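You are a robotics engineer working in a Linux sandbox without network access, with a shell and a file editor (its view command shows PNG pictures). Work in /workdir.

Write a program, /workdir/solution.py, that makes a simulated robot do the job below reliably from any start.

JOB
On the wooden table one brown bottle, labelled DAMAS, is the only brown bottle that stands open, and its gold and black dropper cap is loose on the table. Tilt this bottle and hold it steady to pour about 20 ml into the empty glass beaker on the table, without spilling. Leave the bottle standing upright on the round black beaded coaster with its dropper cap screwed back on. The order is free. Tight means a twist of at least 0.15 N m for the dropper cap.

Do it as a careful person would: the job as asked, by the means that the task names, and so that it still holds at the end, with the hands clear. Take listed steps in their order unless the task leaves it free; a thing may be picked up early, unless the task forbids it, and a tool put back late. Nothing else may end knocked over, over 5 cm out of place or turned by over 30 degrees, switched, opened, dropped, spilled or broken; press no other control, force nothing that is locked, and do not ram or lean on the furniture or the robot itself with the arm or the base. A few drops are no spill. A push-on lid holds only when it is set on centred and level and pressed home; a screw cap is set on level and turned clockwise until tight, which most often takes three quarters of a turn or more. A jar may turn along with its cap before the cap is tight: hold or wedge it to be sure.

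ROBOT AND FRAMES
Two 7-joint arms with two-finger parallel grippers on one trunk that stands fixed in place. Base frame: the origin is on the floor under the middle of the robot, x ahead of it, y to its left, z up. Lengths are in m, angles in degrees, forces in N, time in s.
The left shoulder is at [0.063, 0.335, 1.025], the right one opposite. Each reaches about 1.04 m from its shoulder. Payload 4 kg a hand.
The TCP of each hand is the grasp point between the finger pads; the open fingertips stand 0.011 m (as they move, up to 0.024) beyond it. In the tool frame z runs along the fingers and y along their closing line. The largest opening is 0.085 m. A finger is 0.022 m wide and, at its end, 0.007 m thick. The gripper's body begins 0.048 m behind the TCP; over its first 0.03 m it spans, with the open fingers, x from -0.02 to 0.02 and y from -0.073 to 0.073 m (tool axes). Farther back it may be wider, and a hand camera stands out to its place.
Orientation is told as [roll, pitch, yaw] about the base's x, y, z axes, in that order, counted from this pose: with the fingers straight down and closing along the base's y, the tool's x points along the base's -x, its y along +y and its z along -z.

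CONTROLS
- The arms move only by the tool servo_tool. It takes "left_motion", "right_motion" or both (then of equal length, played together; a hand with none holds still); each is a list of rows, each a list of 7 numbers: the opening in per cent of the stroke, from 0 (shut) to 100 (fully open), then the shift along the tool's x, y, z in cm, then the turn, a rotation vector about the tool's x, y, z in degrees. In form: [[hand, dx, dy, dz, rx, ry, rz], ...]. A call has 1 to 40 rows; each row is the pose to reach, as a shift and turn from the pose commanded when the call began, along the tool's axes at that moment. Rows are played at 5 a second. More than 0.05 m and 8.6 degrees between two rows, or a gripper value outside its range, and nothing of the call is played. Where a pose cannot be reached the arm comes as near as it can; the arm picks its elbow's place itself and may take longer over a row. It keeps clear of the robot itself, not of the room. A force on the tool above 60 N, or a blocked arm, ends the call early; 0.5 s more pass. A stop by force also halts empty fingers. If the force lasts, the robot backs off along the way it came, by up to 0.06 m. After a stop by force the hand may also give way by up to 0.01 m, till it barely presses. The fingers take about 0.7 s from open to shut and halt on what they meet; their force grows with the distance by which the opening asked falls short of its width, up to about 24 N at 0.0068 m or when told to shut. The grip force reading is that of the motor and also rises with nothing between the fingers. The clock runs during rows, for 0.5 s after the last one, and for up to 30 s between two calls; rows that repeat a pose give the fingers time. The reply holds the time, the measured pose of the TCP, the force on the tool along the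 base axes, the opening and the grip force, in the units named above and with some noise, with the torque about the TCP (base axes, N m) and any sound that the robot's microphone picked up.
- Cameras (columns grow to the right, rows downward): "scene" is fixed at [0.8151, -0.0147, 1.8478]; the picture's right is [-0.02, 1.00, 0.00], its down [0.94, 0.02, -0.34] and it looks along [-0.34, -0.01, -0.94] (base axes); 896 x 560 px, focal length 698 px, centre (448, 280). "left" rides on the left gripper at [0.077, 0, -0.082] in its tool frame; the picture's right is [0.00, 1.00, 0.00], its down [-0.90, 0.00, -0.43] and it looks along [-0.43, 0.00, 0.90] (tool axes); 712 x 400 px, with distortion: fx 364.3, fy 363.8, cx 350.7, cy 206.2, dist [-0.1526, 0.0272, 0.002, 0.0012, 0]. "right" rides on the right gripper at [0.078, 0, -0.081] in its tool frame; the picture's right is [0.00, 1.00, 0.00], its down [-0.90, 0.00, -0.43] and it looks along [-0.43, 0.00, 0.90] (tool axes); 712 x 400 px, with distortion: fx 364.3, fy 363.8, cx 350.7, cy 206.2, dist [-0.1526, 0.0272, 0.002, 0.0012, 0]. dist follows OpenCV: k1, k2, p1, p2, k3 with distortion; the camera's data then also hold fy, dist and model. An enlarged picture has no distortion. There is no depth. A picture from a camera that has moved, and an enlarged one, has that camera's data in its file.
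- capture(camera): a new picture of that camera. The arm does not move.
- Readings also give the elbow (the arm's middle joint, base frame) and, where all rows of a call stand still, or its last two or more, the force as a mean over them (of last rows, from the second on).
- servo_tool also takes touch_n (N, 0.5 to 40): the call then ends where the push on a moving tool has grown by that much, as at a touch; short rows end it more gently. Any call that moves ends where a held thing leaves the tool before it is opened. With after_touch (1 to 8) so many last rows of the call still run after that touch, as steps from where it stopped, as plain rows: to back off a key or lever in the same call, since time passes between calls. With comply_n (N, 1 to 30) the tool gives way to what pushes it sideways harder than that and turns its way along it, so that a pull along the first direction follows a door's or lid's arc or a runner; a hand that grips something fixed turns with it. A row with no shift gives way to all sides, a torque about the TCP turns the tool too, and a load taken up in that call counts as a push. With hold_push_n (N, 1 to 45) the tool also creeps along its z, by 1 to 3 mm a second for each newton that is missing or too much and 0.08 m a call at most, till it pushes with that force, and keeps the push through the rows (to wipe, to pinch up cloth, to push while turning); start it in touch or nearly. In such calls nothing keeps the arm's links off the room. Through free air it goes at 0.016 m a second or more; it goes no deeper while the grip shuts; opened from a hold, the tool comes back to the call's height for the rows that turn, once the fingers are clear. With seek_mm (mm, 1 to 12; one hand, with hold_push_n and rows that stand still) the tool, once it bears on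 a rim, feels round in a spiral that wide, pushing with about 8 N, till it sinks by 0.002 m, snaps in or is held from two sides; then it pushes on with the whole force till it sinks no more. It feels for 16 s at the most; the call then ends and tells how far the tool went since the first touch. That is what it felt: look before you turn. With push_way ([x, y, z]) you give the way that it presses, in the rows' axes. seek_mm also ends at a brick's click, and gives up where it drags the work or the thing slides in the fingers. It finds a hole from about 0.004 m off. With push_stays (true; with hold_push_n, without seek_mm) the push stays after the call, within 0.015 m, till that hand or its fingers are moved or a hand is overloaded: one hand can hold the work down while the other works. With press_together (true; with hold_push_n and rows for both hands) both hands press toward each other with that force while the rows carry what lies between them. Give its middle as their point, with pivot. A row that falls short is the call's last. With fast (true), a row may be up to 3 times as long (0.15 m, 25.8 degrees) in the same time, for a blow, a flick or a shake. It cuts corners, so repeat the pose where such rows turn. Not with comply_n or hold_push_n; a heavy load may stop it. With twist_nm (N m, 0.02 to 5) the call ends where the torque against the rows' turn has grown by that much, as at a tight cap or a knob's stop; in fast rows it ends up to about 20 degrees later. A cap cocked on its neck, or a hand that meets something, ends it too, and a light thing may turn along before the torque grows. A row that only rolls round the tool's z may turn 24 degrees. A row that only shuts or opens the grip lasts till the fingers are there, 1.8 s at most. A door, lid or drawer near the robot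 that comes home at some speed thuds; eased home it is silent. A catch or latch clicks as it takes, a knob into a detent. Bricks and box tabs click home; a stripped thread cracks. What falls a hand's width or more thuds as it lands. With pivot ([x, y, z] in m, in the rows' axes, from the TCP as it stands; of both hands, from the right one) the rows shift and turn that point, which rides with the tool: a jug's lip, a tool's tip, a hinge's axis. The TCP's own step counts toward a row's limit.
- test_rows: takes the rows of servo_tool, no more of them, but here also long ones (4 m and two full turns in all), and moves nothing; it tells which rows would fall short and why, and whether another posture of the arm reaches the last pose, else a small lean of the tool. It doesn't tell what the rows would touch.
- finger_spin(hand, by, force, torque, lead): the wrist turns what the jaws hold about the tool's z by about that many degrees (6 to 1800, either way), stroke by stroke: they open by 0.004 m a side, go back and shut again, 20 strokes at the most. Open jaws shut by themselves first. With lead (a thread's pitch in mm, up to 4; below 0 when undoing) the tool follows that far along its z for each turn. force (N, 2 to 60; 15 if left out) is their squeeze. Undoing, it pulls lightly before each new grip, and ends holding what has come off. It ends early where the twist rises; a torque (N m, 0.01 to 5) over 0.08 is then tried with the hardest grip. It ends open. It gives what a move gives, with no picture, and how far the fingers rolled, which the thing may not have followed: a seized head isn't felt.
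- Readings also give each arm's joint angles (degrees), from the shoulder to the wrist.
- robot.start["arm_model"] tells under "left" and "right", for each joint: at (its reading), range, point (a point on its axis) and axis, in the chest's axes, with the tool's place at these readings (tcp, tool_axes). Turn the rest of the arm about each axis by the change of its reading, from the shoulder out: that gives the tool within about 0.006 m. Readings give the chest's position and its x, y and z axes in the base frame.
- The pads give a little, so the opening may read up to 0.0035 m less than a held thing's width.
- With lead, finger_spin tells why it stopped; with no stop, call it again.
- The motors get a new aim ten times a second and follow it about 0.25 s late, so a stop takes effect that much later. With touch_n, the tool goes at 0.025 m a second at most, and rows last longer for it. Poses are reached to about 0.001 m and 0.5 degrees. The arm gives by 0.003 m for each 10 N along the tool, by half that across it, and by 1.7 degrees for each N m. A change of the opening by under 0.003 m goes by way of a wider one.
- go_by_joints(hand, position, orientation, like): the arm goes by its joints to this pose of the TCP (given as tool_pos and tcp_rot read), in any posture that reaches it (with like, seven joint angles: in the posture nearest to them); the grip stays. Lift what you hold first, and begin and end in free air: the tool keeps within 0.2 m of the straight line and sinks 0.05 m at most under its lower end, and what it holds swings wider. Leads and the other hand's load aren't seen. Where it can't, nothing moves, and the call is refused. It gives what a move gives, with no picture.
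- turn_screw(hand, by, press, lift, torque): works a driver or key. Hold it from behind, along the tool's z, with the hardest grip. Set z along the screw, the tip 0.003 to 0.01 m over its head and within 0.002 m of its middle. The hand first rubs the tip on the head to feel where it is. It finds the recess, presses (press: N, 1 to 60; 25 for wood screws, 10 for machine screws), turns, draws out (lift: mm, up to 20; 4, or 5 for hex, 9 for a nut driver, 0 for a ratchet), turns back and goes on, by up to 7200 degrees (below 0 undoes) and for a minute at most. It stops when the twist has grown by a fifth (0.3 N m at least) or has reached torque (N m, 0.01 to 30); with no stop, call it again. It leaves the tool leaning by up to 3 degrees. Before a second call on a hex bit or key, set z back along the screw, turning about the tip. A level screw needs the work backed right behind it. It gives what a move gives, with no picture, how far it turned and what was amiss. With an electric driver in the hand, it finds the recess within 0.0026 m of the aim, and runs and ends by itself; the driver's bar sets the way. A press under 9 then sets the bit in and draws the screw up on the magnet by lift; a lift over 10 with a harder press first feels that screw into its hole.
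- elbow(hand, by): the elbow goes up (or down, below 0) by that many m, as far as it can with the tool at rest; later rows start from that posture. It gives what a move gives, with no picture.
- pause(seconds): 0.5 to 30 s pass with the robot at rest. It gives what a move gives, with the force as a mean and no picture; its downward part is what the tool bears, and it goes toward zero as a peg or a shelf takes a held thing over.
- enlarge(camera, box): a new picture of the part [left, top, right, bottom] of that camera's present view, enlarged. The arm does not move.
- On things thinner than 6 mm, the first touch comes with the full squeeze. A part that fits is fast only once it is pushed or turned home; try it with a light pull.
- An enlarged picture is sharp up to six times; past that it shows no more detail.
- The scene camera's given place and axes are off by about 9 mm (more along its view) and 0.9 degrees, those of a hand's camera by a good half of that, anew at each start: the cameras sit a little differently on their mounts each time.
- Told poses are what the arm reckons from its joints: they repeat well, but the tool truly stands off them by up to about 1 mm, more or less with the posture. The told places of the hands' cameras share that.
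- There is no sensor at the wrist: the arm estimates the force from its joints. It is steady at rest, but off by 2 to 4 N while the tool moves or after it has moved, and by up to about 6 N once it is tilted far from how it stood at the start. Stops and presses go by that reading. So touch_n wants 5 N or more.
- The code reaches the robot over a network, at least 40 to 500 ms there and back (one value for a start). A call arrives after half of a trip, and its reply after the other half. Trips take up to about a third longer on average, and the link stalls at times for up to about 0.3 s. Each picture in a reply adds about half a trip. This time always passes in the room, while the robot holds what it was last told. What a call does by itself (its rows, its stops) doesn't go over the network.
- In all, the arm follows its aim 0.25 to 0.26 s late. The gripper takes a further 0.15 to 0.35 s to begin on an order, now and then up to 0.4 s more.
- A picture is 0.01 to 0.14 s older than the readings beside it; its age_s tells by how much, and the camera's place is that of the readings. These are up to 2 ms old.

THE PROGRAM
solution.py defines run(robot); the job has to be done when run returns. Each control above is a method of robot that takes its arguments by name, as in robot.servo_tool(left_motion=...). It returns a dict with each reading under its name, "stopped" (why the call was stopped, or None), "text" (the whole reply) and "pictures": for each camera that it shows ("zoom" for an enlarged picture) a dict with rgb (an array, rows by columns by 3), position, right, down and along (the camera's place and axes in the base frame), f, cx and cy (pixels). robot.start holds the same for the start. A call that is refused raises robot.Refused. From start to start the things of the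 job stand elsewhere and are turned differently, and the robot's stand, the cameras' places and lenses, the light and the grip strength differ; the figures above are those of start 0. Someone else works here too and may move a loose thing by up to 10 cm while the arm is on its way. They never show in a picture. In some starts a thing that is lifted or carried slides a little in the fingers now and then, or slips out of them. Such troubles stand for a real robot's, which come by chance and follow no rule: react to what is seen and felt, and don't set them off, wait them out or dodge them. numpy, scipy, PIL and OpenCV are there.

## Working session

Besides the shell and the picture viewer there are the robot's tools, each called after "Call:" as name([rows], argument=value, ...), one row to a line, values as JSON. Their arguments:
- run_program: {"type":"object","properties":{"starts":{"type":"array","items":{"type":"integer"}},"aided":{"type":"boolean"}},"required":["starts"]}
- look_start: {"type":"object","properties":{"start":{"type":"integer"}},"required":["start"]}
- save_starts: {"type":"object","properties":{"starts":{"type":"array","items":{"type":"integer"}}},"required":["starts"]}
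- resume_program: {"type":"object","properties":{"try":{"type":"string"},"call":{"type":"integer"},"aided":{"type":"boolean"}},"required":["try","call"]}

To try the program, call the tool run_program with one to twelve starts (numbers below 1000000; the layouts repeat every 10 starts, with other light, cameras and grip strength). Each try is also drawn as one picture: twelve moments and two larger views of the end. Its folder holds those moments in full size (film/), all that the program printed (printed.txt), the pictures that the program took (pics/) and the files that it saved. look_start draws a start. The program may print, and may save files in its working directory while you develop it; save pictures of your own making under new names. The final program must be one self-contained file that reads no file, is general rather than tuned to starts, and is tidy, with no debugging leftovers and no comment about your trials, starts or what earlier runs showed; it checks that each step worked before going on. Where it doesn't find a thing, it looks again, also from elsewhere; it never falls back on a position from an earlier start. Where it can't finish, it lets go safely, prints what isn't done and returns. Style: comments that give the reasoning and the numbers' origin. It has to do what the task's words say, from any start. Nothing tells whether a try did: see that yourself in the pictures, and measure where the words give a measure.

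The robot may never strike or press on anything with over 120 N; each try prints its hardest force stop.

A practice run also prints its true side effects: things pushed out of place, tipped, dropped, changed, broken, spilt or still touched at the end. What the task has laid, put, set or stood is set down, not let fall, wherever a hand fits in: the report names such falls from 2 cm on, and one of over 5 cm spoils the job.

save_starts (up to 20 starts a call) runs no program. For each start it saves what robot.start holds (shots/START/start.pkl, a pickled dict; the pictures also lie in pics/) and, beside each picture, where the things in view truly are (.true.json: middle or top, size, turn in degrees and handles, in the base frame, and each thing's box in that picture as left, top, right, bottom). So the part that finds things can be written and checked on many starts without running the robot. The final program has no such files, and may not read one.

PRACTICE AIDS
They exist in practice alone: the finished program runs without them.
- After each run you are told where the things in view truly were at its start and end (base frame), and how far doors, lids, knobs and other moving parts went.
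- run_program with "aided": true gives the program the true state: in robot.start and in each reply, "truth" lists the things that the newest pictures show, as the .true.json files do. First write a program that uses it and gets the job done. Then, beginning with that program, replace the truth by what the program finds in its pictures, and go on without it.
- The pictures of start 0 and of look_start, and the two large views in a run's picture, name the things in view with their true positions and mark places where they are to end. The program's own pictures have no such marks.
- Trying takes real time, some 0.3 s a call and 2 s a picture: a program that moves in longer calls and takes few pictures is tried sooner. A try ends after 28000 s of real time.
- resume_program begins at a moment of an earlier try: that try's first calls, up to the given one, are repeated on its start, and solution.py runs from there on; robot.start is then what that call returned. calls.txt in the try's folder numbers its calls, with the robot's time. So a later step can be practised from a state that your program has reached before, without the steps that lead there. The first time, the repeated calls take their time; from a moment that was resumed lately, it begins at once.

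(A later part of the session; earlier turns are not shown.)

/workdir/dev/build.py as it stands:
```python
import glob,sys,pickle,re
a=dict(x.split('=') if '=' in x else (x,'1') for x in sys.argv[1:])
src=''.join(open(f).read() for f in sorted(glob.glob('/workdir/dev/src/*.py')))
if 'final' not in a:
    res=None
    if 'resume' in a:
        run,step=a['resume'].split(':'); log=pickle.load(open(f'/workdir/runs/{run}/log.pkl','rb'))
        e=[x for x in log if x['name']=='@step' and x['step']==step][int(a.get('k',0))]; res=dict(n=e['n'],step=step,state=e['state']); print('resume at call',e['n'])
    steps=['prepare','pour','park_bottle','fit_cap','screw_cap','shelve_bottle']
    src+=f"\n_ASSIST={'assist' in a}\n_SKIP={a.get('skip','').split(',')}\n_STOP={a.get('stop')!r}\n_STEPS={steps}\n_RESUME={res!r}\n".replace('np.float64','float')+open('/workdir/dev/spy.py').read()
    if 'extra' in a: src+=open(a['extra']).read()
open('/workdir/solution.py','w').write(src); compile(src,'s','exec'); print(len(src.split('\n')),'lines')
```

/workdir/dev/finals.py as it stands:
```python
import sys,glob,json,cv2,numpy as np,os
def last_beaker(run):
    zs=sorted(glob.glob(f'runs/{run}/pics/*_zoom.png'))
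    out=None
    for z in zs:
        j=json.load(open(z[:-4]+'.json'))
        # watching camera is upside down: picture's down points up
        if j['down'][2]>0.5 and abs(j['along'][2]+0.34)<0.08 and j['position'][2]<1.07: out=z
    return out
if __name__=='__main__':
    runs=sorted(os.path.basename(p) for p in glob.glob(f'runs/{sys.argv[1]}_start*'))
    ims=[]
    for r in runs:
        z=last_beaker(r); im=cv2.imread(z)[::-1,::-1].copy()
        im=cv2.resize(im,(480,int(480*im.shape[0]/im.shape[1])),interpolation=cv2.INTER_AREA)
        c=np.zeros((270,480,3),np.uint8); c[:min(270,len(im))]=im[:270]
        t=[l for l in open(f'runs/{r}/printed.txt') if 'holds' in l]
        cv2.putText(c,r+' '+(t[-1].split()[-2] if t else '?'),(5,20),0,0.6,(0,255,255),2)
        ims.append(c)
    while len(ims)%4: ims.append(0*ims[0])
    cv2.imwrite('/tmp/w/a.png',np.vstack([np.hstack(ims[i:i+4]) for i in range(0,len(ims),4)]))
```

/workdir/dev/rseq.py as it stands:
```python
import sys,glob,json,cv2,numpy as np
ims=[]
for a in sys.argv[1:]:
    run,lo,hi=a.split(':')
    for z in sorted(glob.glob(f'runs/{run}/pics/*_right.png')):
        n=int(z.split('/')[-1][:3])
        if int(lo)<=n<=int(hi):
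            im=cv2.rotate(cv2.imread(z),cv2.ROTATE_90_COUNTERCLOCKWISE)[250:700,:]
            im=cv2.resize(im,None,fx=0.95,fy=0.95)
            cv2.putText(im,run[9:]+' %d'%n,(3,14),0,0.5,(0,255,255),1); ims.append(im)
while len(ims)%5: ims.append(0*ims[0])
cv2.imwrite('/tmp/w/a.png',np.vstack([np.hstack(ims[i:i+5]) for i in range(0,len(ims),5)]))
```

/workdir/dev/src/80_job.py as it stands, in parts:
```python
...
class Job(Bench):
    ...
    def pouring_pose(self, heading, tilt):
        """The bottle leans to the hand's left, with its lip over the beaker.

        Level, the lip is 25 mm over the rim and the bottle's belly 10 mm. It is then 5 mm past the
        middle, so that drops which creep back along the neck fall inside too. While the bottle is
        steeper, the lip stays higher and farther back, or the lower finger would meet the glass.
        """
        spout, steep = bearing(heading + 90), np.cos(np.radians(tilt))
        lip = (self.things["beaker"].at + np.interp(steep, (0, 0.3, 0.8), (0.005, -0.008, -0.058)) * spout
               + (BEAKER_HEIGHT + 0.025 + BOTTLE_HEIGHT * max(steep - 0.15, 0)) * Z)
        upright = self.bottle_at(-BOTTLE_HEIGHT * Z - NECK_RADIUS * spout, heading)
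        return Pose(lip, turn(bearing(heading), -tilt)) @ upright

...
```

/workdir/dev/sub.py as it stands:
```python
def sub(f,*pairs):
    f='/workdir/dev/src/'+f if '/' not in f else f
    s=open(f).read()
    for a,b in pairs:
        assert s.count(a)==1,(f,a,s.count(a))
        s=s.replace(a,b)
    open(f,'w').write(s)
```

Call:
run_program(starts=[912347,71530,804411,15622,333093,67284,590175,248816,7057,436928,851239,120968])

```text
start 912347: the program ran to its end; ended at 362 s after 202 calls; force stops 0; side effects: none; picture: runs/028_start912347/film.png
truly, at the start (base frame, m): dropper bottle middle [0.82, 0.05, 1.003], turned -90.0 degrees; glass beaker middle [0.86, -0.1, 0.977], turned -90.0 degrees; beaded black coaster middle [0.678, -0.088, 0.951], turned 8.0 degrees; dropper cap middle [0.727, 0.11, 0.955], turned -90.0 degrees
truly, at the end (base frame, m): dropper bottle middle [0.676, -0.086, 1.01], turned -79.0 degrees; glass beaker middle [0.86, -0.1, 0.977], turned -90.0 degrees; beaded black coaster middle [0.678, -0.088, 0.951], turned 8.0 degrees; dropper cap middle [0.676, -0.086, 1.031], turned 39.0 degrees; short plastic pipette middle [0.883, -0.244, 0.945], turned 16.0 degrees; short plastic pipette middle [0.926, -0.247, 0.945], turned 6.0 degrees; long glass funnel middle [0.965, -0.151, 1.043], turned -90.0 degrees; small glass funnel middle [0.975, -0.089, 0.985], turned -90.0 degrees
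The beaker holds about 18 ml.
Done: the bottle stands capped on the coaster.

start 71530: the program ran to its end; ended at 390 s after 229 calls; force stops 0; side effects: none; picture: runs/028_start71530/film.png
truly, at the start (base frame, m): dropper bottle middle [0.77, 0.05, 1.003], turned -90.0 degrees; glass beaker middle [0.679, -0.158, 0.977], turned -172.0 degrees; beaded black coaster middle [0.601, -0.026, 0.951], turned 81.0 degrees; dropper cap middle [0.677, 0.11, 0.955], turned -90.0 degrees
truly, at the end (base frame, m): dropper bottle middle [0.608, -0.02, 1.01], turned -73.0 degrees; glass beaker middle [0.679, -0.158, 0.977], turned -172.0 degrees; beaded black coaster middle [0.601, -0.026, 0.951], turned 81.0 degrees; dropper cap middle [0.608, -0.02, 1.031], turned 40.0 degrees; short plastic pipette middle [0.833, -0.244, 0.945], turned 16.0 degrees; long glass funnel middle [0.915, -0.151, 1.043], turned -90.0 degrees; small glass funnel middle [0.925, -0.089, 0.985], turned -90.0 degrees; short plastic pipette middle [0.876, -0.247, 0.945], turned 6.0 degrees
The beaker holds about 19 ml.
Done: the bottle stands capped on the coaster.

start 804411: the program ran to its end; ended at 421 s after 219 calls; force stops 0; side effects: none; picture: runs/028_start804411/film.png
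truly, at the start (base frame, m): dropper bottle middle [0.667, 0.172, 1.003], turned -86.0 degrees; glass beaker middle [0.81, -0.1, 0.977], turned -90.0 degrees; beaded black coaster middle [0.602, -0.055, 0.951], turned 91.0 degrees; dropper cap middle [0.677, 0.11, 0.955], turned -90.0 degrees
truly, at the end (base frame, m): dropper bottle middle [0.601, -0.054, 1.01], turned -62.0 degrees; glass beaker middle [0.81, -0.1, 0.977], turned -90.0 degrees; beaded black coaster middle [0.602, -0.055, 0.951], turned 91.0 degrees; dropper cap middle [0.601, -0.054, 1.031], turned 45.0 degrees; short plastic pipette middle [0.833, -0.244, 0.945], turned 16.0 degrees; long glass funnel middle [0.915, -0.151, 1.043], turned -90.0 degrees; short plastic pipette middle [0.876, -0.247, 0.945], turned 6.0 degrees; small glass funnel middle [0.925, -0.089, 0.985], turned -90.0 degrees
The beaker holds about 19 ml.
Done: the bottle stands capped on the coaster.

start 15622: the program ran to its end; ended at 470 s after 264 calls; force stops 0; side effects: none; picture: runs/028_start15622/film.png
truly, at the start (base frame, m): dropper bottle middle [0.77, 0.1, 1.003], turned -90.0 degrees; glass beaker middle [0.81, -0.05, 0.977], turned -90.0 degrees; beaded black coaster middle [0.602, -0.007, 0.951], turned 6.0 degrees; dropper cap middle [0.677, 0.16, 0.955], turned -90.0 degrees
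truly, at the end (base frame, m): dropper bottle middle [0.602, -0.007, 1.01], turned -44.0 degrees; glass beaker middle [0.81, -0.05, 0.977], turned -90.0 degrees; beaded black coaster middle [0.602, -0.007, 0.951], turned 6.0 degrees; dropper cap middle [0.602, -0.007, 1.031], turned 49.0 degrees; short plastic pipette middle [0.833, -0.194, 0.945], turned 16.0 degrees; long glass funnel middle [0.915, -0.101, 1.043], turned -90.0 degrees; short plastic pipette middle [0.876, -0.197, 0.945], turned 6.0 degrees; small glass funnel middle [0.925, -0.039, 0.985], turned -90.0 degrees
Trying again, as the bottle has slipped in the right hand.
The beaker holds about 19 ml.
Trying again, as the capped bottle has slipped in the right hand.
Done: the bottle stands capped on the coaster.

start 333093: the program ran to its end; ended at 407 s after 201 calls; force stops 0; side effects: none; picture: runs/028_start333093/film.png
truly, at the start (base frame, m): dropper bottle middle [0.77, 0.05, 1.003], turned -90.0 degrees; glass beaker middle [0.81, -0.1, 0.977], turned -90.0 degrees; beaded black coaster middle [0.633, -0.05, 0.951], turned 84.0 degrees; dropper cap middle [0.677, 0.11, 0.955], turned -90.0 degrees
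truly, at the end (base frame, m): dropper bottle middle [0.632, -0.048, 1.01], turned -72.0 degrees; glass beaker middle [0.81, -0.1, 0.977], turned -90.0 degrees; beaded black coaster middle [0.633, -0.05, 0.951], turned 84.0 degrees; dropper cap middle [0.632, -0.048, 1.031], turned 39.0 degrees; short plastic pipette middle [0.833, -0.244, 0.945], turned 16.0 degrees; long glass funnel middle [0.915, -0.151, 1.043], turned -90.0 degrees; short plastic pipette middle [0.876, -0.247, 0.945], turned 6.0 degrees; small glass funnel middle [0.925, -0.089, 0.985], turned -90.0 degrees; small glass funnel middle [0.856, 0.166, 0.985], turned -90.0 degrees
The beaker holds about 19 ml.
Done: the bottle stands capped on the coaster.

start 67284: the program ran to its end; ended at 587 s after 282 calls; force stops 0; side effects: none; picture: runs/028_start67284/film.png
truly, at the start (base frame, m): dropper bottle middle [0.676, 0.074, 1.003], turned -27.0 degrees; glass beaker middle [0.86, -0.05, 0.977], turned -90.0 degrees; beaded black coaster middle [0.683, -0.062, 0.951], turned -72.0 degrees
truly, at the end (base frame, m): dropper bottle middle [0.683, -0.062, 1.01], turned -28.0 degrees; glass beaker middle [0.86, -0.05, 0.977], turned -90.0 degrees; beaded black coaster middle [0.683, -0.062, 0.951], turned -72.0 degrees; dropper cap middle [0.683, -0.062, 1.031], turned 61.0 degrees; short plastic pipette middle [0.883, -0.194, 0.945], turned 16.0 degrees; short plastic pipette middle [0.926, -0.197, 0.945], turned 6.0 degrees; long glass funnel middle [0.965, -0.101, 1.043], turned -90.0 degrees; small glass funnel middle [0.975, -0.039, 0.985], turned -90.0 degrees
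Trying again, as the bottle has slipped in the right hand.
The beaker holds about 21 ml.
Done: the bottle stands capped on the coaster.

start 590175: the program ran to its end; ended at 386 s after 236 calls; force stops 0; side effects: none; picture: runs/028_start590175/film.png
truly, at the start (base frame, m): dropper bottle middle [0.638, 0.15, 1.003], turned -19.0 degrees; glass beaker middle [0.647, -0.253, 0.977], turned -175.0 degrees; beaded black coaster middle [0.682, -0.127, 0.951], turned -90.0 degrees; dropper cap middle [0.677, 0.06, 0.955], turned -90.0 degrees
truly, at the end (base frame, m): dropper bottle middle [0.684, -0.125, 1.01], turned -2.0 degrees; glass beaker middle [0.647, -0.253, 0.977], turned -175.0 degrees; beaded black coaster middle [0.682, -0.127, 0.951], turned -90.0 degrees; dropper cap middle [0.684, -0.125, 1.031], turned 39.0 degrees; short plastic pipette middle [0.833, -0.294, 0.945], turned 16.0 degrees; long glass funnel middle [0.915, -0.201, 1.043], turned -90.0 degrees; small glass funnel middle [0.925, -0.139, 0.985], turned -90.0 degrees; short plastic pipette middle [0.876, -0.297, 0.945], turned 6.0 degrees; small glass funnel middle [0.856, 0.116, 0.985], turned -90.0 degrees; short plastic pipette middle [0.8, 0.181, 0.945], turned 178.0 degrees
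The beaker holds about 20 ml.
Done: the bottle stands capped on the coaster.

start 248816: the program ran to its end; ended at 380 s after 216 calls; force stops 0; side effects: none; picture: runs/028_start248816/film.png
truly, at the start (base frame, m): dropper bottle middle [0.634, 0.081, 1.003], turned -47.0 degrees; glass beaker middle [0.81, -0.05, 0.977], turned -90.0 degrees; beaded black coaster middle [0.602, -0.064, 0.951], turned 2.0 degrees; dropper cap middle [0.677, 0.16, 0.955], turned -90.0 degrees
truly, at the end (base frame, m): dropper bottle middle [0.606, -0.057, 1.01], turned -62.0 degrees; glass beaker middle [0.81, -0.05, 0.977], turned -90.0 degrees; beaded black coaster middle [0.602, -0.064, 0.951], turned 2.0 degrees; dropper cap middle [0.606, -0.057, 1.031], turned 67.0 degrees; short plastic pipette middle [0.833, -0.194, 0.945], turned 16.0 degrees; short plastic pipette middle [0.876, -0.197, 0.945], turned 6.0 degrees; long glass funnel middle [0.915, -0.101, 1.043], turned -90.0 degrees; small glass funnel middle [0.925, -0.039, 0.985], turned -90.0 degrees
The beaker holds about 19 ml.
Done: the bottle stands capped on the coaster.

start 7057: the program ran to its end; ended at 410 s after 228 calls; force stops 0; side effects: none; picture: runs/028_start7057/film.png
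truly, at the start (base frame, m): dropper bottle middle [0.82, 0.05, 1.003], turned -90.0 degrees; glass beaker middle [0.86, -0.1, 0.977], turned -90.0 degrees; beaded black coaster middle [0.678, -0.088, 0.951], turned 8.0 degrees
truly, at the end (base frame, m): dropper bottle middle [0.679, -0.088, 1.01], turned -78.0 degrees; glass beaker middle [0.86, -0.1, 0.977], turned -90.0 degrees; beaded black coaster middle [0.678, -0.088, 0.951], turned 8.0 degrees; dropper cap middle [0.679, -0.088, 1.031], turned 42.0 degrees; short plastic pipette middle [0.883, -0.244, 0.945], turned 16.0 degrees; short plastic pipette middle [0.926, -0.247, 0.945], turned 6.0 degrees; long glass funnel middle [0.965, -0.151, 1.043], turned -90.0 degrees; small glass funnel middle [0.975, -0.089, 0.985], turned -90.0 degrees
The beaker holds about 19 ml.
Done: the bottle stands capped on the coaster.

start 436928: the program ran to its end; ended at 425 s after 222 calls; force stops 0; side effects: none; picture: runs/028_start436928/film.png
truly, at the start (base frame, m): dropper bottle middle [0.82, 0.05, 1.003], turned -90.0 degrees; glass beaker middle [0.716, -0.202, 0.977], turned -65.0 degrees; beaded black coaster middle [0.66, -0.061, 0.951], turned 70.0 degrees; dropper cap middle [0.727, 0.11, 0.955], turned -90.0 degrees
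truly, at the end (base frame, m): dropper bottle middle [0.661, -0.06, 1.01], turned -72.0 degrees; glass beaker middle [0.716, -0.202, 0.977], turned -65.0 degrees; beaded black coaster middle [0.66, -0.061, 0.951], turned 70.0 degrees; dropper cap middle [0.661, -0.06, 1.031], turned 49.0 degrees; short plastic pipette middle [0.883, -0.244, 0.945], turned 16.0 degrees; long glass funnel middle [0.965, -0.151, 1.043], turned -90.0 degrees; short plastic pipette middle [0.926, -0.247, 0.945], turned 6.0 degrees; small glass funnel middle [0.975, -0.089, 0.985], turned -90.0 degrees
The beaker holds about 21 ml.
Done: the bottle stands capped on the coaster.

start 851239: the program ran to its end; ended at 382 s after 233 calls; force stops 0; side effects: none; picture: runs/028_start851239/film.png
truly, at the start (base frame, m): dropper bottle middle [0.688, 0.051, 1.003], turned -159.0 degrees; glass beaker middle [0.86, -0.1, 0.977], turned -90.0 degrees; beaded black coaster middle [0.673, -0.1, 0.951], turned 6.0 degrees; dropper cap middle [0.727, 0.11, 0.955], turned -90.0 degrees
truly, at the end (base frame, m): dropper bottle middle [0.672, -0.099, 1.01], turned 168.0 degrees; glass beaker middle [0.86, -0.1, 0.977], turned -90.0 degrees; beaded black coaster middle [0.673, -0.1, 0.951], turned 6.0 degrees; dropper cap middle [0.672, -0.099, 1.031], turned 38.0 degrees; short plastic pipette middle [0.883, -0.244, 0.945], turned 16.0 degrees; short plastic pipette middle [0.926, -0.247, 0.945], turned 6.0 degrees; long glass funnel middle [0.965, -0.151, 1.043], turned -90.0 degrees; small glass funnel middle [0.975, -0.089, 0.985], turned -90.0 degrees
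The beaker holds about 20 ml.
Done: the bottle stands capped on the coaster.

start 120968: the program ran to its end; ended at 384 s after 219 calls; force stops 0; side effects: none; picture: runs/028_start120968/film.png
truly, at the start (base frame, m): dropper bottle middle [0.82, 0.05, 1.003], turned -90.0 degrees; glass beaker middle [0.716, -0.202, 0.977], turned -65.0 degrees; beaded black coaster middle [0.66, -0.061, 0.951], turned 70.0 degrees; dropper cap middle [0.727, 0.11, 0.955], turned -90.0 degrees
truly, at the end (base frame, m): dropper bottle middle [0.664, -0.053, 1.01], turned -72.0 degrees; glass beaker middle [0.716, -0.202, 0.977], turned -65.0 degrees; beaded black coaster middle [0.66, -0.061, 0.951], turned 70.0 degrees; dropper cap middle [0.664, -0.053, 1.031], turned 60.0 degrees; short plastic pipette middle [0.883, -0.244, 0.945], turned 16.0 degrees; long glass funnel middle [0.965, -0.151, 1.043], turned -90.0 degrees; short plastic pipette middle [0.926, -0.247, 0.945], turned 6.0 degrees; small glass funnel middle [0.975, -0.089, 0.985], turned -90.0 degrees
The beaker holds about 21 ml.
Done: the bottle stands capped on the coaster.
```

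```bash
cd /workdir && python3 dev/finals.py 028 && cp /tmp/w/a.png /tmp/w/b.png && python3 - <<'E'
import glob,cv2,numpy as np
rows=[]
for s in (71530,248816,120968):
    fs=sorted(glob.glob(f'/workdir/runs/028_start{s}/pics/*.png'))[-5:]
    ims=[]
    for f in fs:
        im=cv2.resize(cv2.imread(f),(384,216),interpolation=cv2.INTER_AREA); cv2.putText(im,f'{s} '+f.split('/')[-1][:-4],(3,14),0,0.5,(0,255,255),1); ims.append(im)
    rows.append(np.hstack(ims))
cv2.imwrite('/tmp/w/a.png',np.vstack(rows))
E
awk '{printf "%s:%s:%s ",$1,$2,substr($4,1,3)}' runs/028_start67284/calls.txt
```

```text
1:0.9:cap 2:6.1:ser 3:8.7:ser 4:14.4:go_ 5:16.2:ser 6:22.2:ser 7:35.5:go_ 8:37.3:ser 9:38.5:ser 10:41.1:ser 11:41.5:cap 12:42.3:cap 13:44.8:ser 14:45.3:cap 15:48.4:ser 16:50.6:ser 17:51.1:cap 18:53.7:ser 19:54.2:cap 20:55.0:cap 21:58.1:ser 22:58.5:cap 23:61.2:ser 24:61.7:cap 25:64.5:ser 26:64.9:cap 27:67.7:ser 28:68.2:cap 29:72.0:ser 30:72.5:cap 31:75.3:ser 32:75.7:cap 33:78.5:ser 34:79.0:cap 35:81.2:ser 36:84.7:ser 37:85.1:cap 38:85.8:enl 39:86.4:enl 40:87.1:cap 41:91.8:ser 42:92.3:cap 43:97.0:ser 44:97.5:cap 45:101.5:ser 46:109.6:go_ 47:111.4:ser 48:113.7:ser 49:117.8:ser 50:123.3:ser 51:125.5:ser 52:127.0:pau 53:129.1:ser 54:130.5:pau 55:132.5:ser 56:134.6:ser 57:136.8:ser 58:144.8:go_ 59:146.5:ser 60:147.7:ser 61:149.6:ser 62:150.2:cap 63:152.7:ser 64:153.1:cap 65:156.3:ser 66:158.9:ser 67:159.4:cap 68:161.9:ser 69:162.3:cap 70:163.1:cap 71:166.0:ser 72:166.4:cap 73:169.1:ser 74:169.6:cap 75:172.3:ser 76:172.7:cap 77:175.5:ser 78:175.9:cap 79:179.4:ser 80:179.8:cap 81:182.5:ser 82:183.0:cap 83:185.6:ser 84:186.0:cap 85:188.1:ser 86:191.7:ser 87:192.1:cap 88:192.8:enl 89:193.4:enl 90:194.1:cap 91:198.8:ser 92:199.2:cap 93:200.0:enl 94:204.2:ser 95:204.7:cap 96:205.4:enl 97:209.2:ser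 98:209.7:cap 99:210.5:enl 100:214.1:ser 101:214.5:cap 102:215.3:enl 103:218.7:ser 104:219.1:cap 105:220.0:enl 106:223.2:ser 107:223.6:cap 108:224.5:enl 109:227.7:ser 110:228.2:cap 111:229.0:enl 112:232.1:ser 113:232.6:cap 114:233.4:enl 115:236.6:ser 116:237.1:cap 117:238.0:enl 118:241.1:ser 119:241.5:cap 120:242.3:enl 121:246.0:pau 122:246.5:enl 123:249.6:ser 124:250.1:cap 125:250.9:enl 126:254.6:pau 127:255.1:enl 128:258.2:ser 129:258.6:cap 130:259.5:enl 131:263.2:pau 132:263.7:enl 133:266.8:ser 134:267.2:cap 135:268.1:enl 136:271.7:pau 137:272.2:enl 138:275.9:pau 139:276.3:enl 140:281.7:ser 141:282.1:enl 142:285.8:pau 143:286.2:enl 144:286.9:cap 145:290.9:ser 146:298.6:go_ 147:300.3:ser 148:300.8:cap 149:304.1:ser 150:304.5:cap 151:307.3:ser 152:307.7:cap 153:310.4:ser 154:310.9:cap 155:313.7:ser 156:314.1:cap 157:317.4:ser 158:317.9:cap 159:320.6:ser 160:321.0:cap 161:323.8:ser 162:324.3:cap 163:327.3:ser 164:327.7:cap 165:330.5:ser 166:330.9:cap 167:333.6:ser 168:334.1:cap 169:336.8:ser 170:337.3:cap 171:340.2:ser 172:340.7:cap 173:342.9:ser 174:347.2:ser 175:348.6:pau 176:350.4:ser 177:352.5:ser 178:352.9:cap 179:355.5:ser 180:358.8:ser 181:360.4:ser 182:363.3:ser 183:363.7:cap 184:366.8:ser 185:367.2:cap 186:369.1:enl 187:371.6:ser 188:373.9:ser 189:376.0:ser 190:379.5:ser 191:381.4:go_ 192:383.1:ser 193:385.8:ser 194:388.5:ser 195:391.2:ser 196:394.6:ser 197:395.0:cap 198:395.7:enl 199:398.2:ser 200:399.3:ser 201:401.9:ser 202:402.3:cap 203:404.6:ser 204:405.1:cap 205:408.2:ser 206:410.6:ser 207:411.1:cap 208:411.9:cap 209:412.7:enl 210:415.4:ser 211:417.6:ser 212:419.0:pau 213:421.3:ser 214:423.4:ser 215:425.6:ser 216:427.3:ser 217:430.0:ser 218:430.5:cap 219:431.2:enl 220:433.8:ser 221:434.9:ser 222:437.5:ser 223:437.9:cap 224:440.2:ser 225:440.6:cap 226:443.7:ser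 227:445.9:ser 228:446.4:cap 229:447.1:cap 230:447.9:enl 231:450.8:ser 232:455.7:ser 233:456.2:cap 234:456.9:cap 235:458.8:ser 236:459.2:cap 237:459.9:cap 238:464.7:ser 239:466.1:pau 240:467.8:ser 241:470.8:ser 242:475.3:ser 243:517.1:fin 244:518.9:ser 245:520.8:ser 246:521.3:cap 247:524.6:ser 248:531.4:go_ 249:533.2:ser 250:533.6:cap 251:536.6:ser 252:537.0:cap 253:539.8:ser 254:540.3:cap 255:543.0:ser 256:543.5:cap 257:546.3:ser 258:546.8:cap 259:549.5:ser 260:550.0:cap 261:552.8:ser 262:553.2:cap 263:556.0:ser 264:556.4:cap 265:559.2:ser 266:559.7:cap 267:562.5:ser 268:562.9:cap 269:565.7:ser 270:566.2:cap 271:568.4:ser 272:568.8:cap 273:570.9:ser 274:571.3:cap 275:573.5:ser 276:577.8:ser 277:579.2:pau 278:581.0:ser 279:583.1:ser 280:583.5:cap 281:586.1:ser 282:586.5:cap 
```

View /tmp/w/b.png

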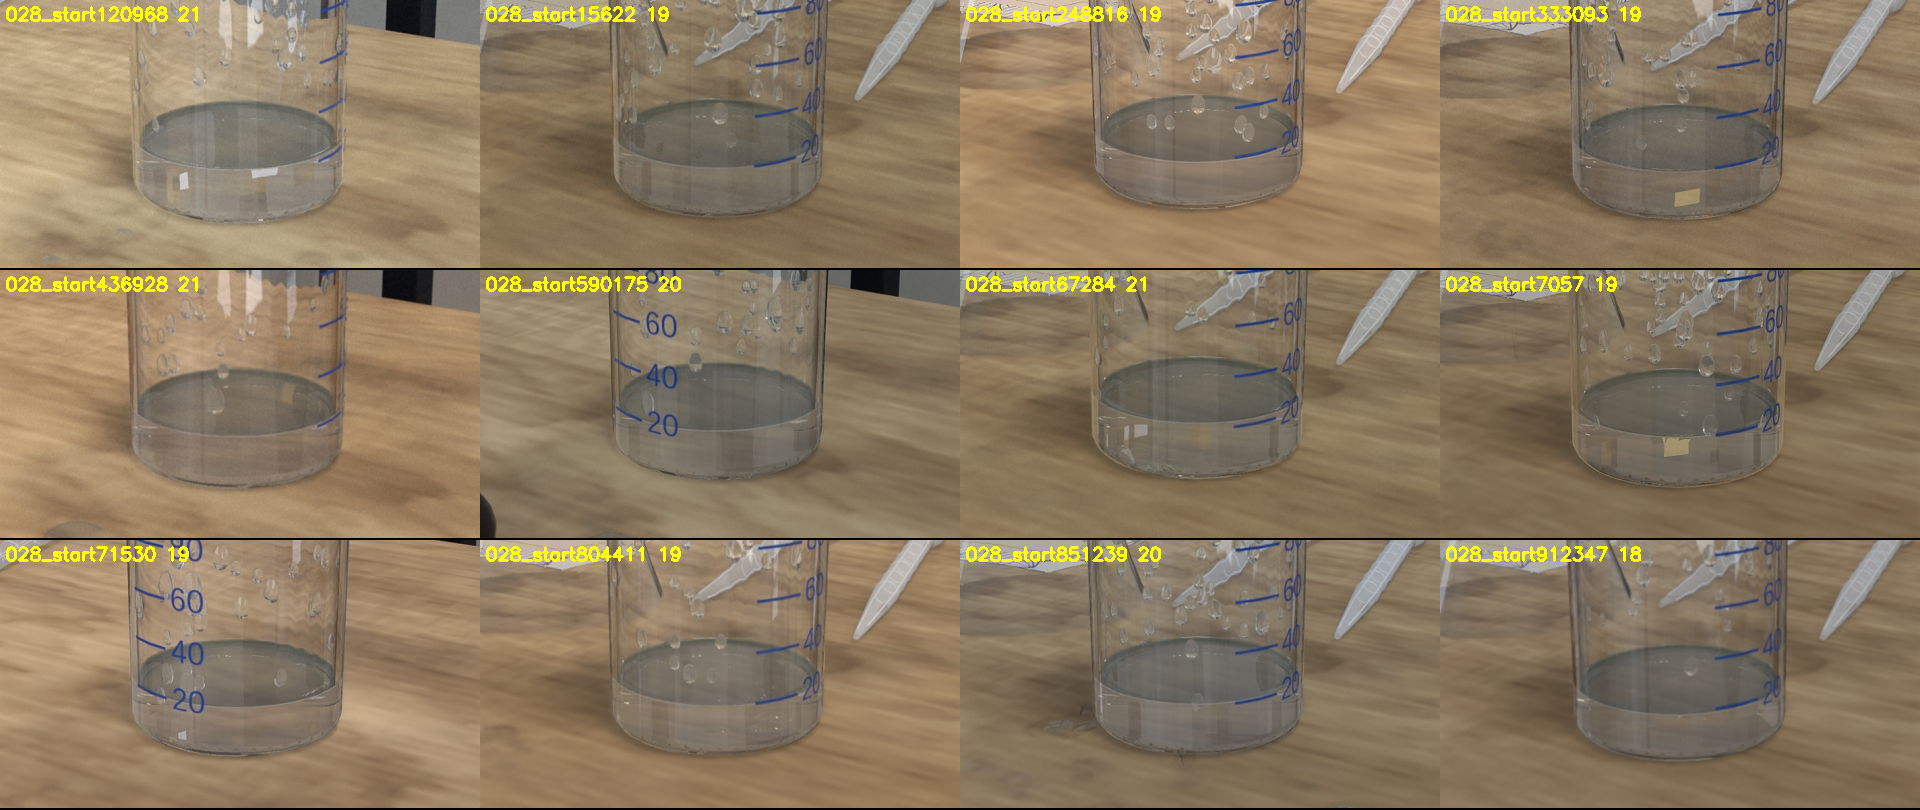

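View /tmp/w/a.png

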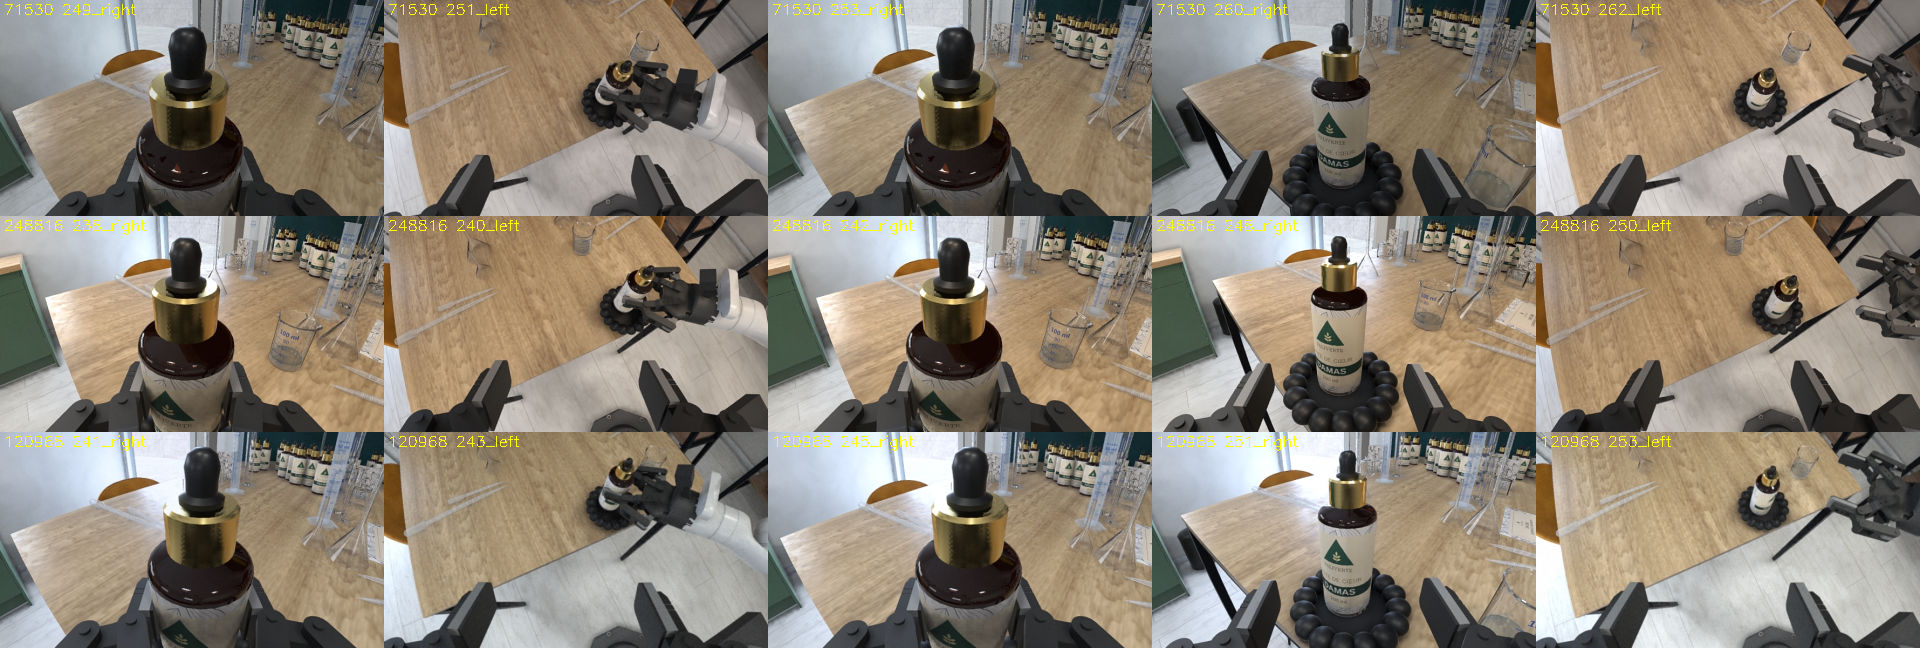

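```bash
cd /workdir && for r in runs/016_* runs/020_*; do echo -n "${r:5} "; grep "note {'coaster'" $r/spy.txt | tail -1 | sed "s/.*'coaster': array(\([^)]*\)).*/\1/" | tr '\n' ' '; grep "sight left coaster" $r/spy.txt | sed 's/.*coaster //; s/ at .*//' | tr '\n' '|'; grep "sight right capped" $r/spy.txt | tail -1 | sed 's/.*err //; s/ sup.*//'; done; python3 dev/rseq.py 028_start851239:85:112 028_start436928:80:108
```

```text
016_start44 [-1. ,  4. ,  0.1] True err [-1.1  1.9  0.1] sup [[0.39], [0.39], [0.39]]|[ 0.8 -0.1  4.1]
016_start45 [-3. ,  4. , -0.4] True err [-2.5  2.  -0.4] sup [[0.39], [0.43], [0.43]]|[ 1.6 -0.   3.6]
016_start46 [ 6. ,  2. , -0.5] True err [ 0.7  1.3 -0.5] sup [[0.45], [0.45], [0.44]]|[0.4 0.3 3.5]
016_start47 [ 0. ,  3. , -0.5] True err [ 1.1  0.6 -0.5] sup [[0.42], [0.43], [0.42]]|[-1.  -0.6  3.5]
016_start48 [-1. ,  3. ,  0.5] True err [-1.   1.9  0.5] sup [[0.37], [0.39], [0.38]]|[-1.  -1.1  4.5]
016_start49 [ 1.,  2., -1.] True err [-0.2  0.3 -1. ] sup [[0.46], [0.44], [0.46]]|[1.9 1.4 3. ]
016_start50 [ 3. ,  2. , -1.5] True err [ 0.3  1.3 -1.5] sup [[0.38], [0.37], [0.37]]|[ 1.4 -1.8  2.5]
016_start51 [ 4. ,  5. , -0.3] True err [-2.3  3.8 -0.3] sup [[0.39], [0.37], [0.37]]|[-0.3 -0.2  3.7]
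016_start52 [1. , 3. , 0.1] True err [-0.7  1.5  0.1] sup [[0.34], [0.33], [0.34]]|[ 0.4 -0.4  4.1]
016_start53 [-1. ,  3. ,  0.3] True err [-1.1  2.   0.3] sup [[0.37], [0.37], [0.38]]|[-1.3 -1.3  4.3]
016_start54 [-2. ,  3. , -0.4] True err [-1.7  1.3 -0.4] sup [[0.4], [0.4], [0.4]]|True err [-2.3  0.9 -0.4] sup [[0.52], [0.52], [0.52]]|[-4.  -3.6  3.6]
016_start55 [-1. ,  2. , -0.1] True err [-2.2 -0.6 -0.1] sup [[0.42], [0.42], [0.42]]|[2.  0.7 3.9]
020_start36 [ 6. , -1. , -0.3] True err [ 0.5  0.2 -0.3] sup [[0.4], [0.4], [0.42]]|True err [ 0.1  0.1 -0.3] sup [[0.41], [0.41], [0.41]]|[-0.7 -1.2  0.7]
020_start60 [3. , 2. , 0.3] True err [-1.3  0.8  0.3] sup [[0.33], [0.34], [0.33]]|True err [-1.4  0.7  0.3] sup [[0.4], [0.4], [0.43]]|[-0.2 -1.2  1.3]
020_start65 [-0. ,  1. , -1.9] True err [-1.9  0.8 -1.9] sup [[0.38], [0.37], [0.39]]|True err [-1.8  0.9 -1.9] sup [[0.46], [0.46], [0.46]]|[-0.1 -0.2 -0.9]
020_start88 [1. , 3. , 0.6] True err [-1.4  2.2  0.6] sup [[0.33], [0.33], [0.33]]|True err [-0.9  2.5  0.6] sup [[0.43], [0.43], [0.43]]|[ 0.4 -0.6  1.6]
020_start90 [ 6. , -0. , -0.2] True err [ 0.2  0.6 -0.2] sup [[0.37], [0.38], [0.37]]|True err [-0.8 -0.8 -0.2] sup [[0.38], [0.39], [0.38]]|[0.5 0.7 0.8]
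020_start91 [ 5. ,  2. , -0.2] True err [-0.4  1.7 -0.2] sup [[0.38], [0.38], [0.38]]|True err [-0.5  1.4 -0.2] sup [[0.43], [0.43], [0.43]]|[ 0.1 -1.1  0.8]
020_start92 [ 4. ,  1. , -0.3] True err [-1.   0.2 -0.3] sup [[0.26], [0.26], [0.26]]|True err [-1.6  0.3 -0.3] sup [[0.35], [0.35], [0.35]]|[-0.1  0.   0.7]
020_start93 [2. , 3. , 0.3] True err [-1.4  2.1  0.3] sup [[0.36], [0.36], [0.36]]|True err [-1.2  1.9  0.3] sup [[0.45], [0.45], [0.45]]|[ 1.  -1.3  1.3]
020_start94 [ 0. ,  1. , -0.4] True err [-0.6  1.8 -0.4] sup [[0.39], [0.39], [0.38]]|True err [-1.6  0.6 -0.4] sup [[0.46], [0.46], [0.46]]|[-0.  -0.7  0.6]
020_start95 [ 1. ,  0. , -1.1] True err [-0.1  0.7 -1.1] sup [[0.38], [0.38], [0.38]]|True err [ 0.2  0.1 -1.1] sup [[0.44], [0.44], [0.44]]|[ 0.1  0.5 -0.1]
020_start97 [ 2. ,  2. , -0.1] True err [-0.3  1.7 -0.1] sup [[0.4], [0.43], [0.42]]|True err [-1.2  1.2 -0.1] sup [[0.46], [0.46], [0.48]]|[-0.6  0.7  0.9]
020_start99 [ 1. ,  1. , -1.2] True err [-0.9  1.3 -1.2] sup [[0.41], [0.41], [0.41]]|True err [-0.5  1.1 -1.2] sup [[0.46], [0.46], [0.45]]|[ 0.9  0.6 -0.2]
```

View /tmp/w/a.png

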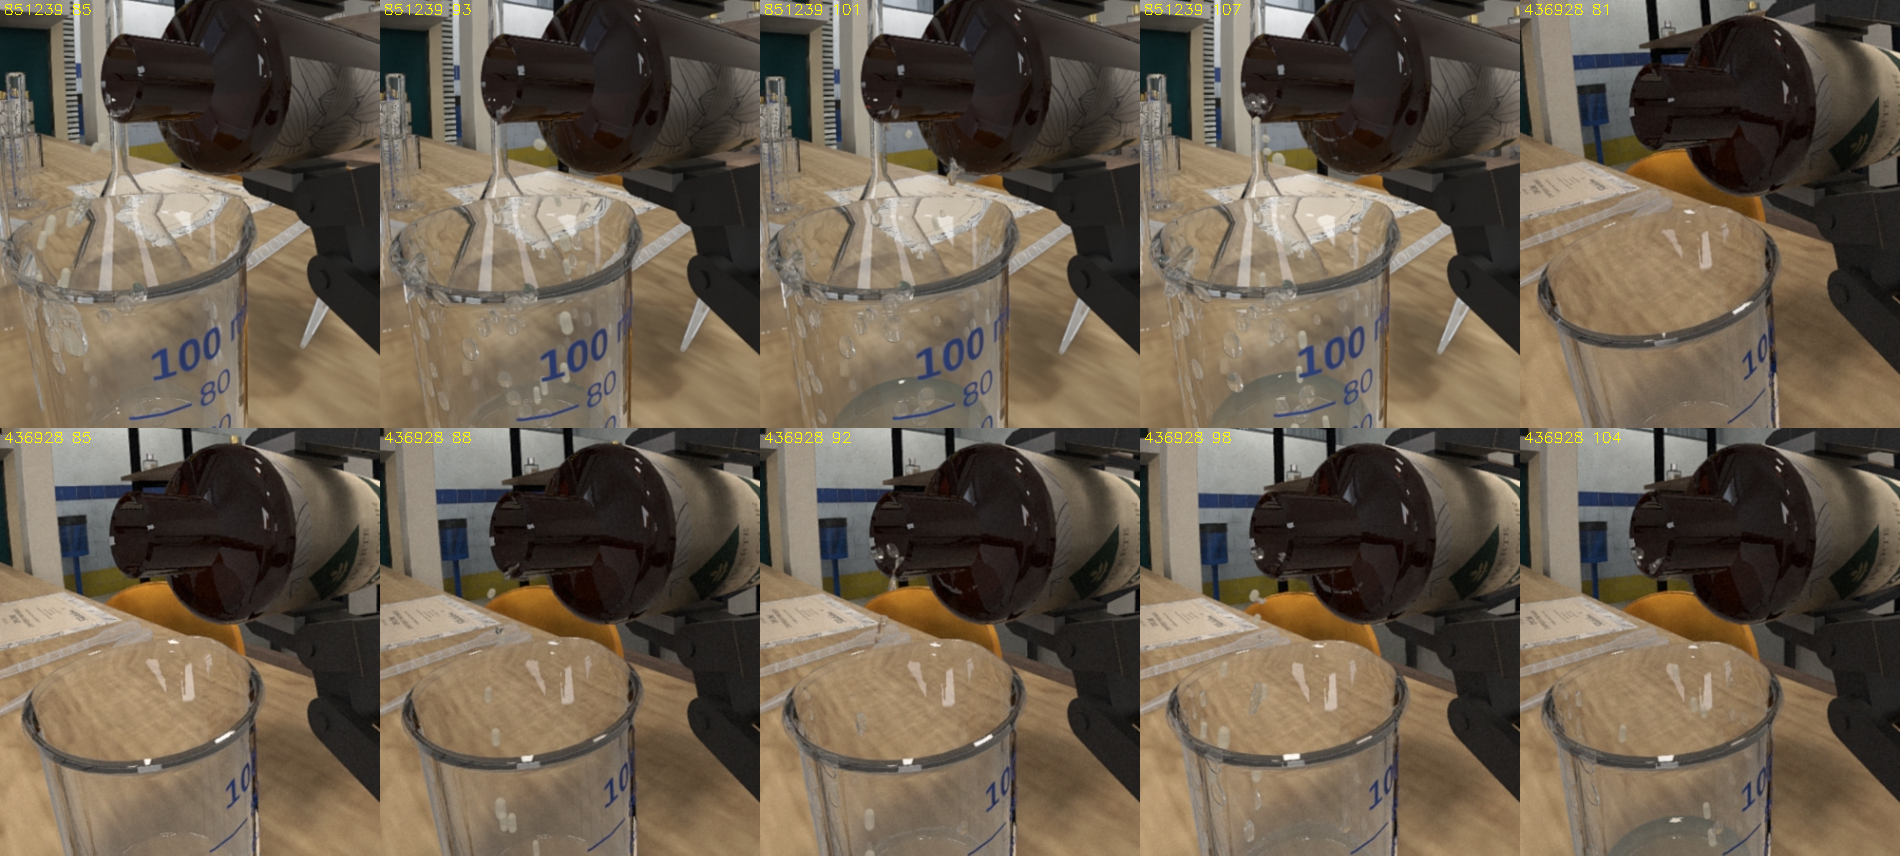

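```bash
cd /workdir && python3 - <<'E'
import sys; sys.path.insert(0,'dev')
from sub import sub
sub('80_job.py',
('''        Level, the lip is 25 mm over the rim and the bottle's belly 10 mm. It is then 5 mm past the
        middle, so that drops which creep back along the neck fall inside too. While the bottle is
        steeper, the lip stays higher and farther back, or the lower finger would meet the glass.
''','''        Level, the lip is 25 mm over the rim and the bottle's belly 10 mm. It is then over the middle:
        a surge flies some 20 mm ahead, and drops creep as far back along the neck. While the bottle
        is steeper, the lip stays higher and farther back, or the lower finger would meet the glass.
'''),
("(0.005, -0.008, -0.058)","(0.0, -0.008, -0.058)"))
E
python3 dev/build.py final && awk 'length>112{print FILENAME": "FNR": "length}' solution.py; cp solution.py dev/final_v3.py
```

```text
1469 lines
```

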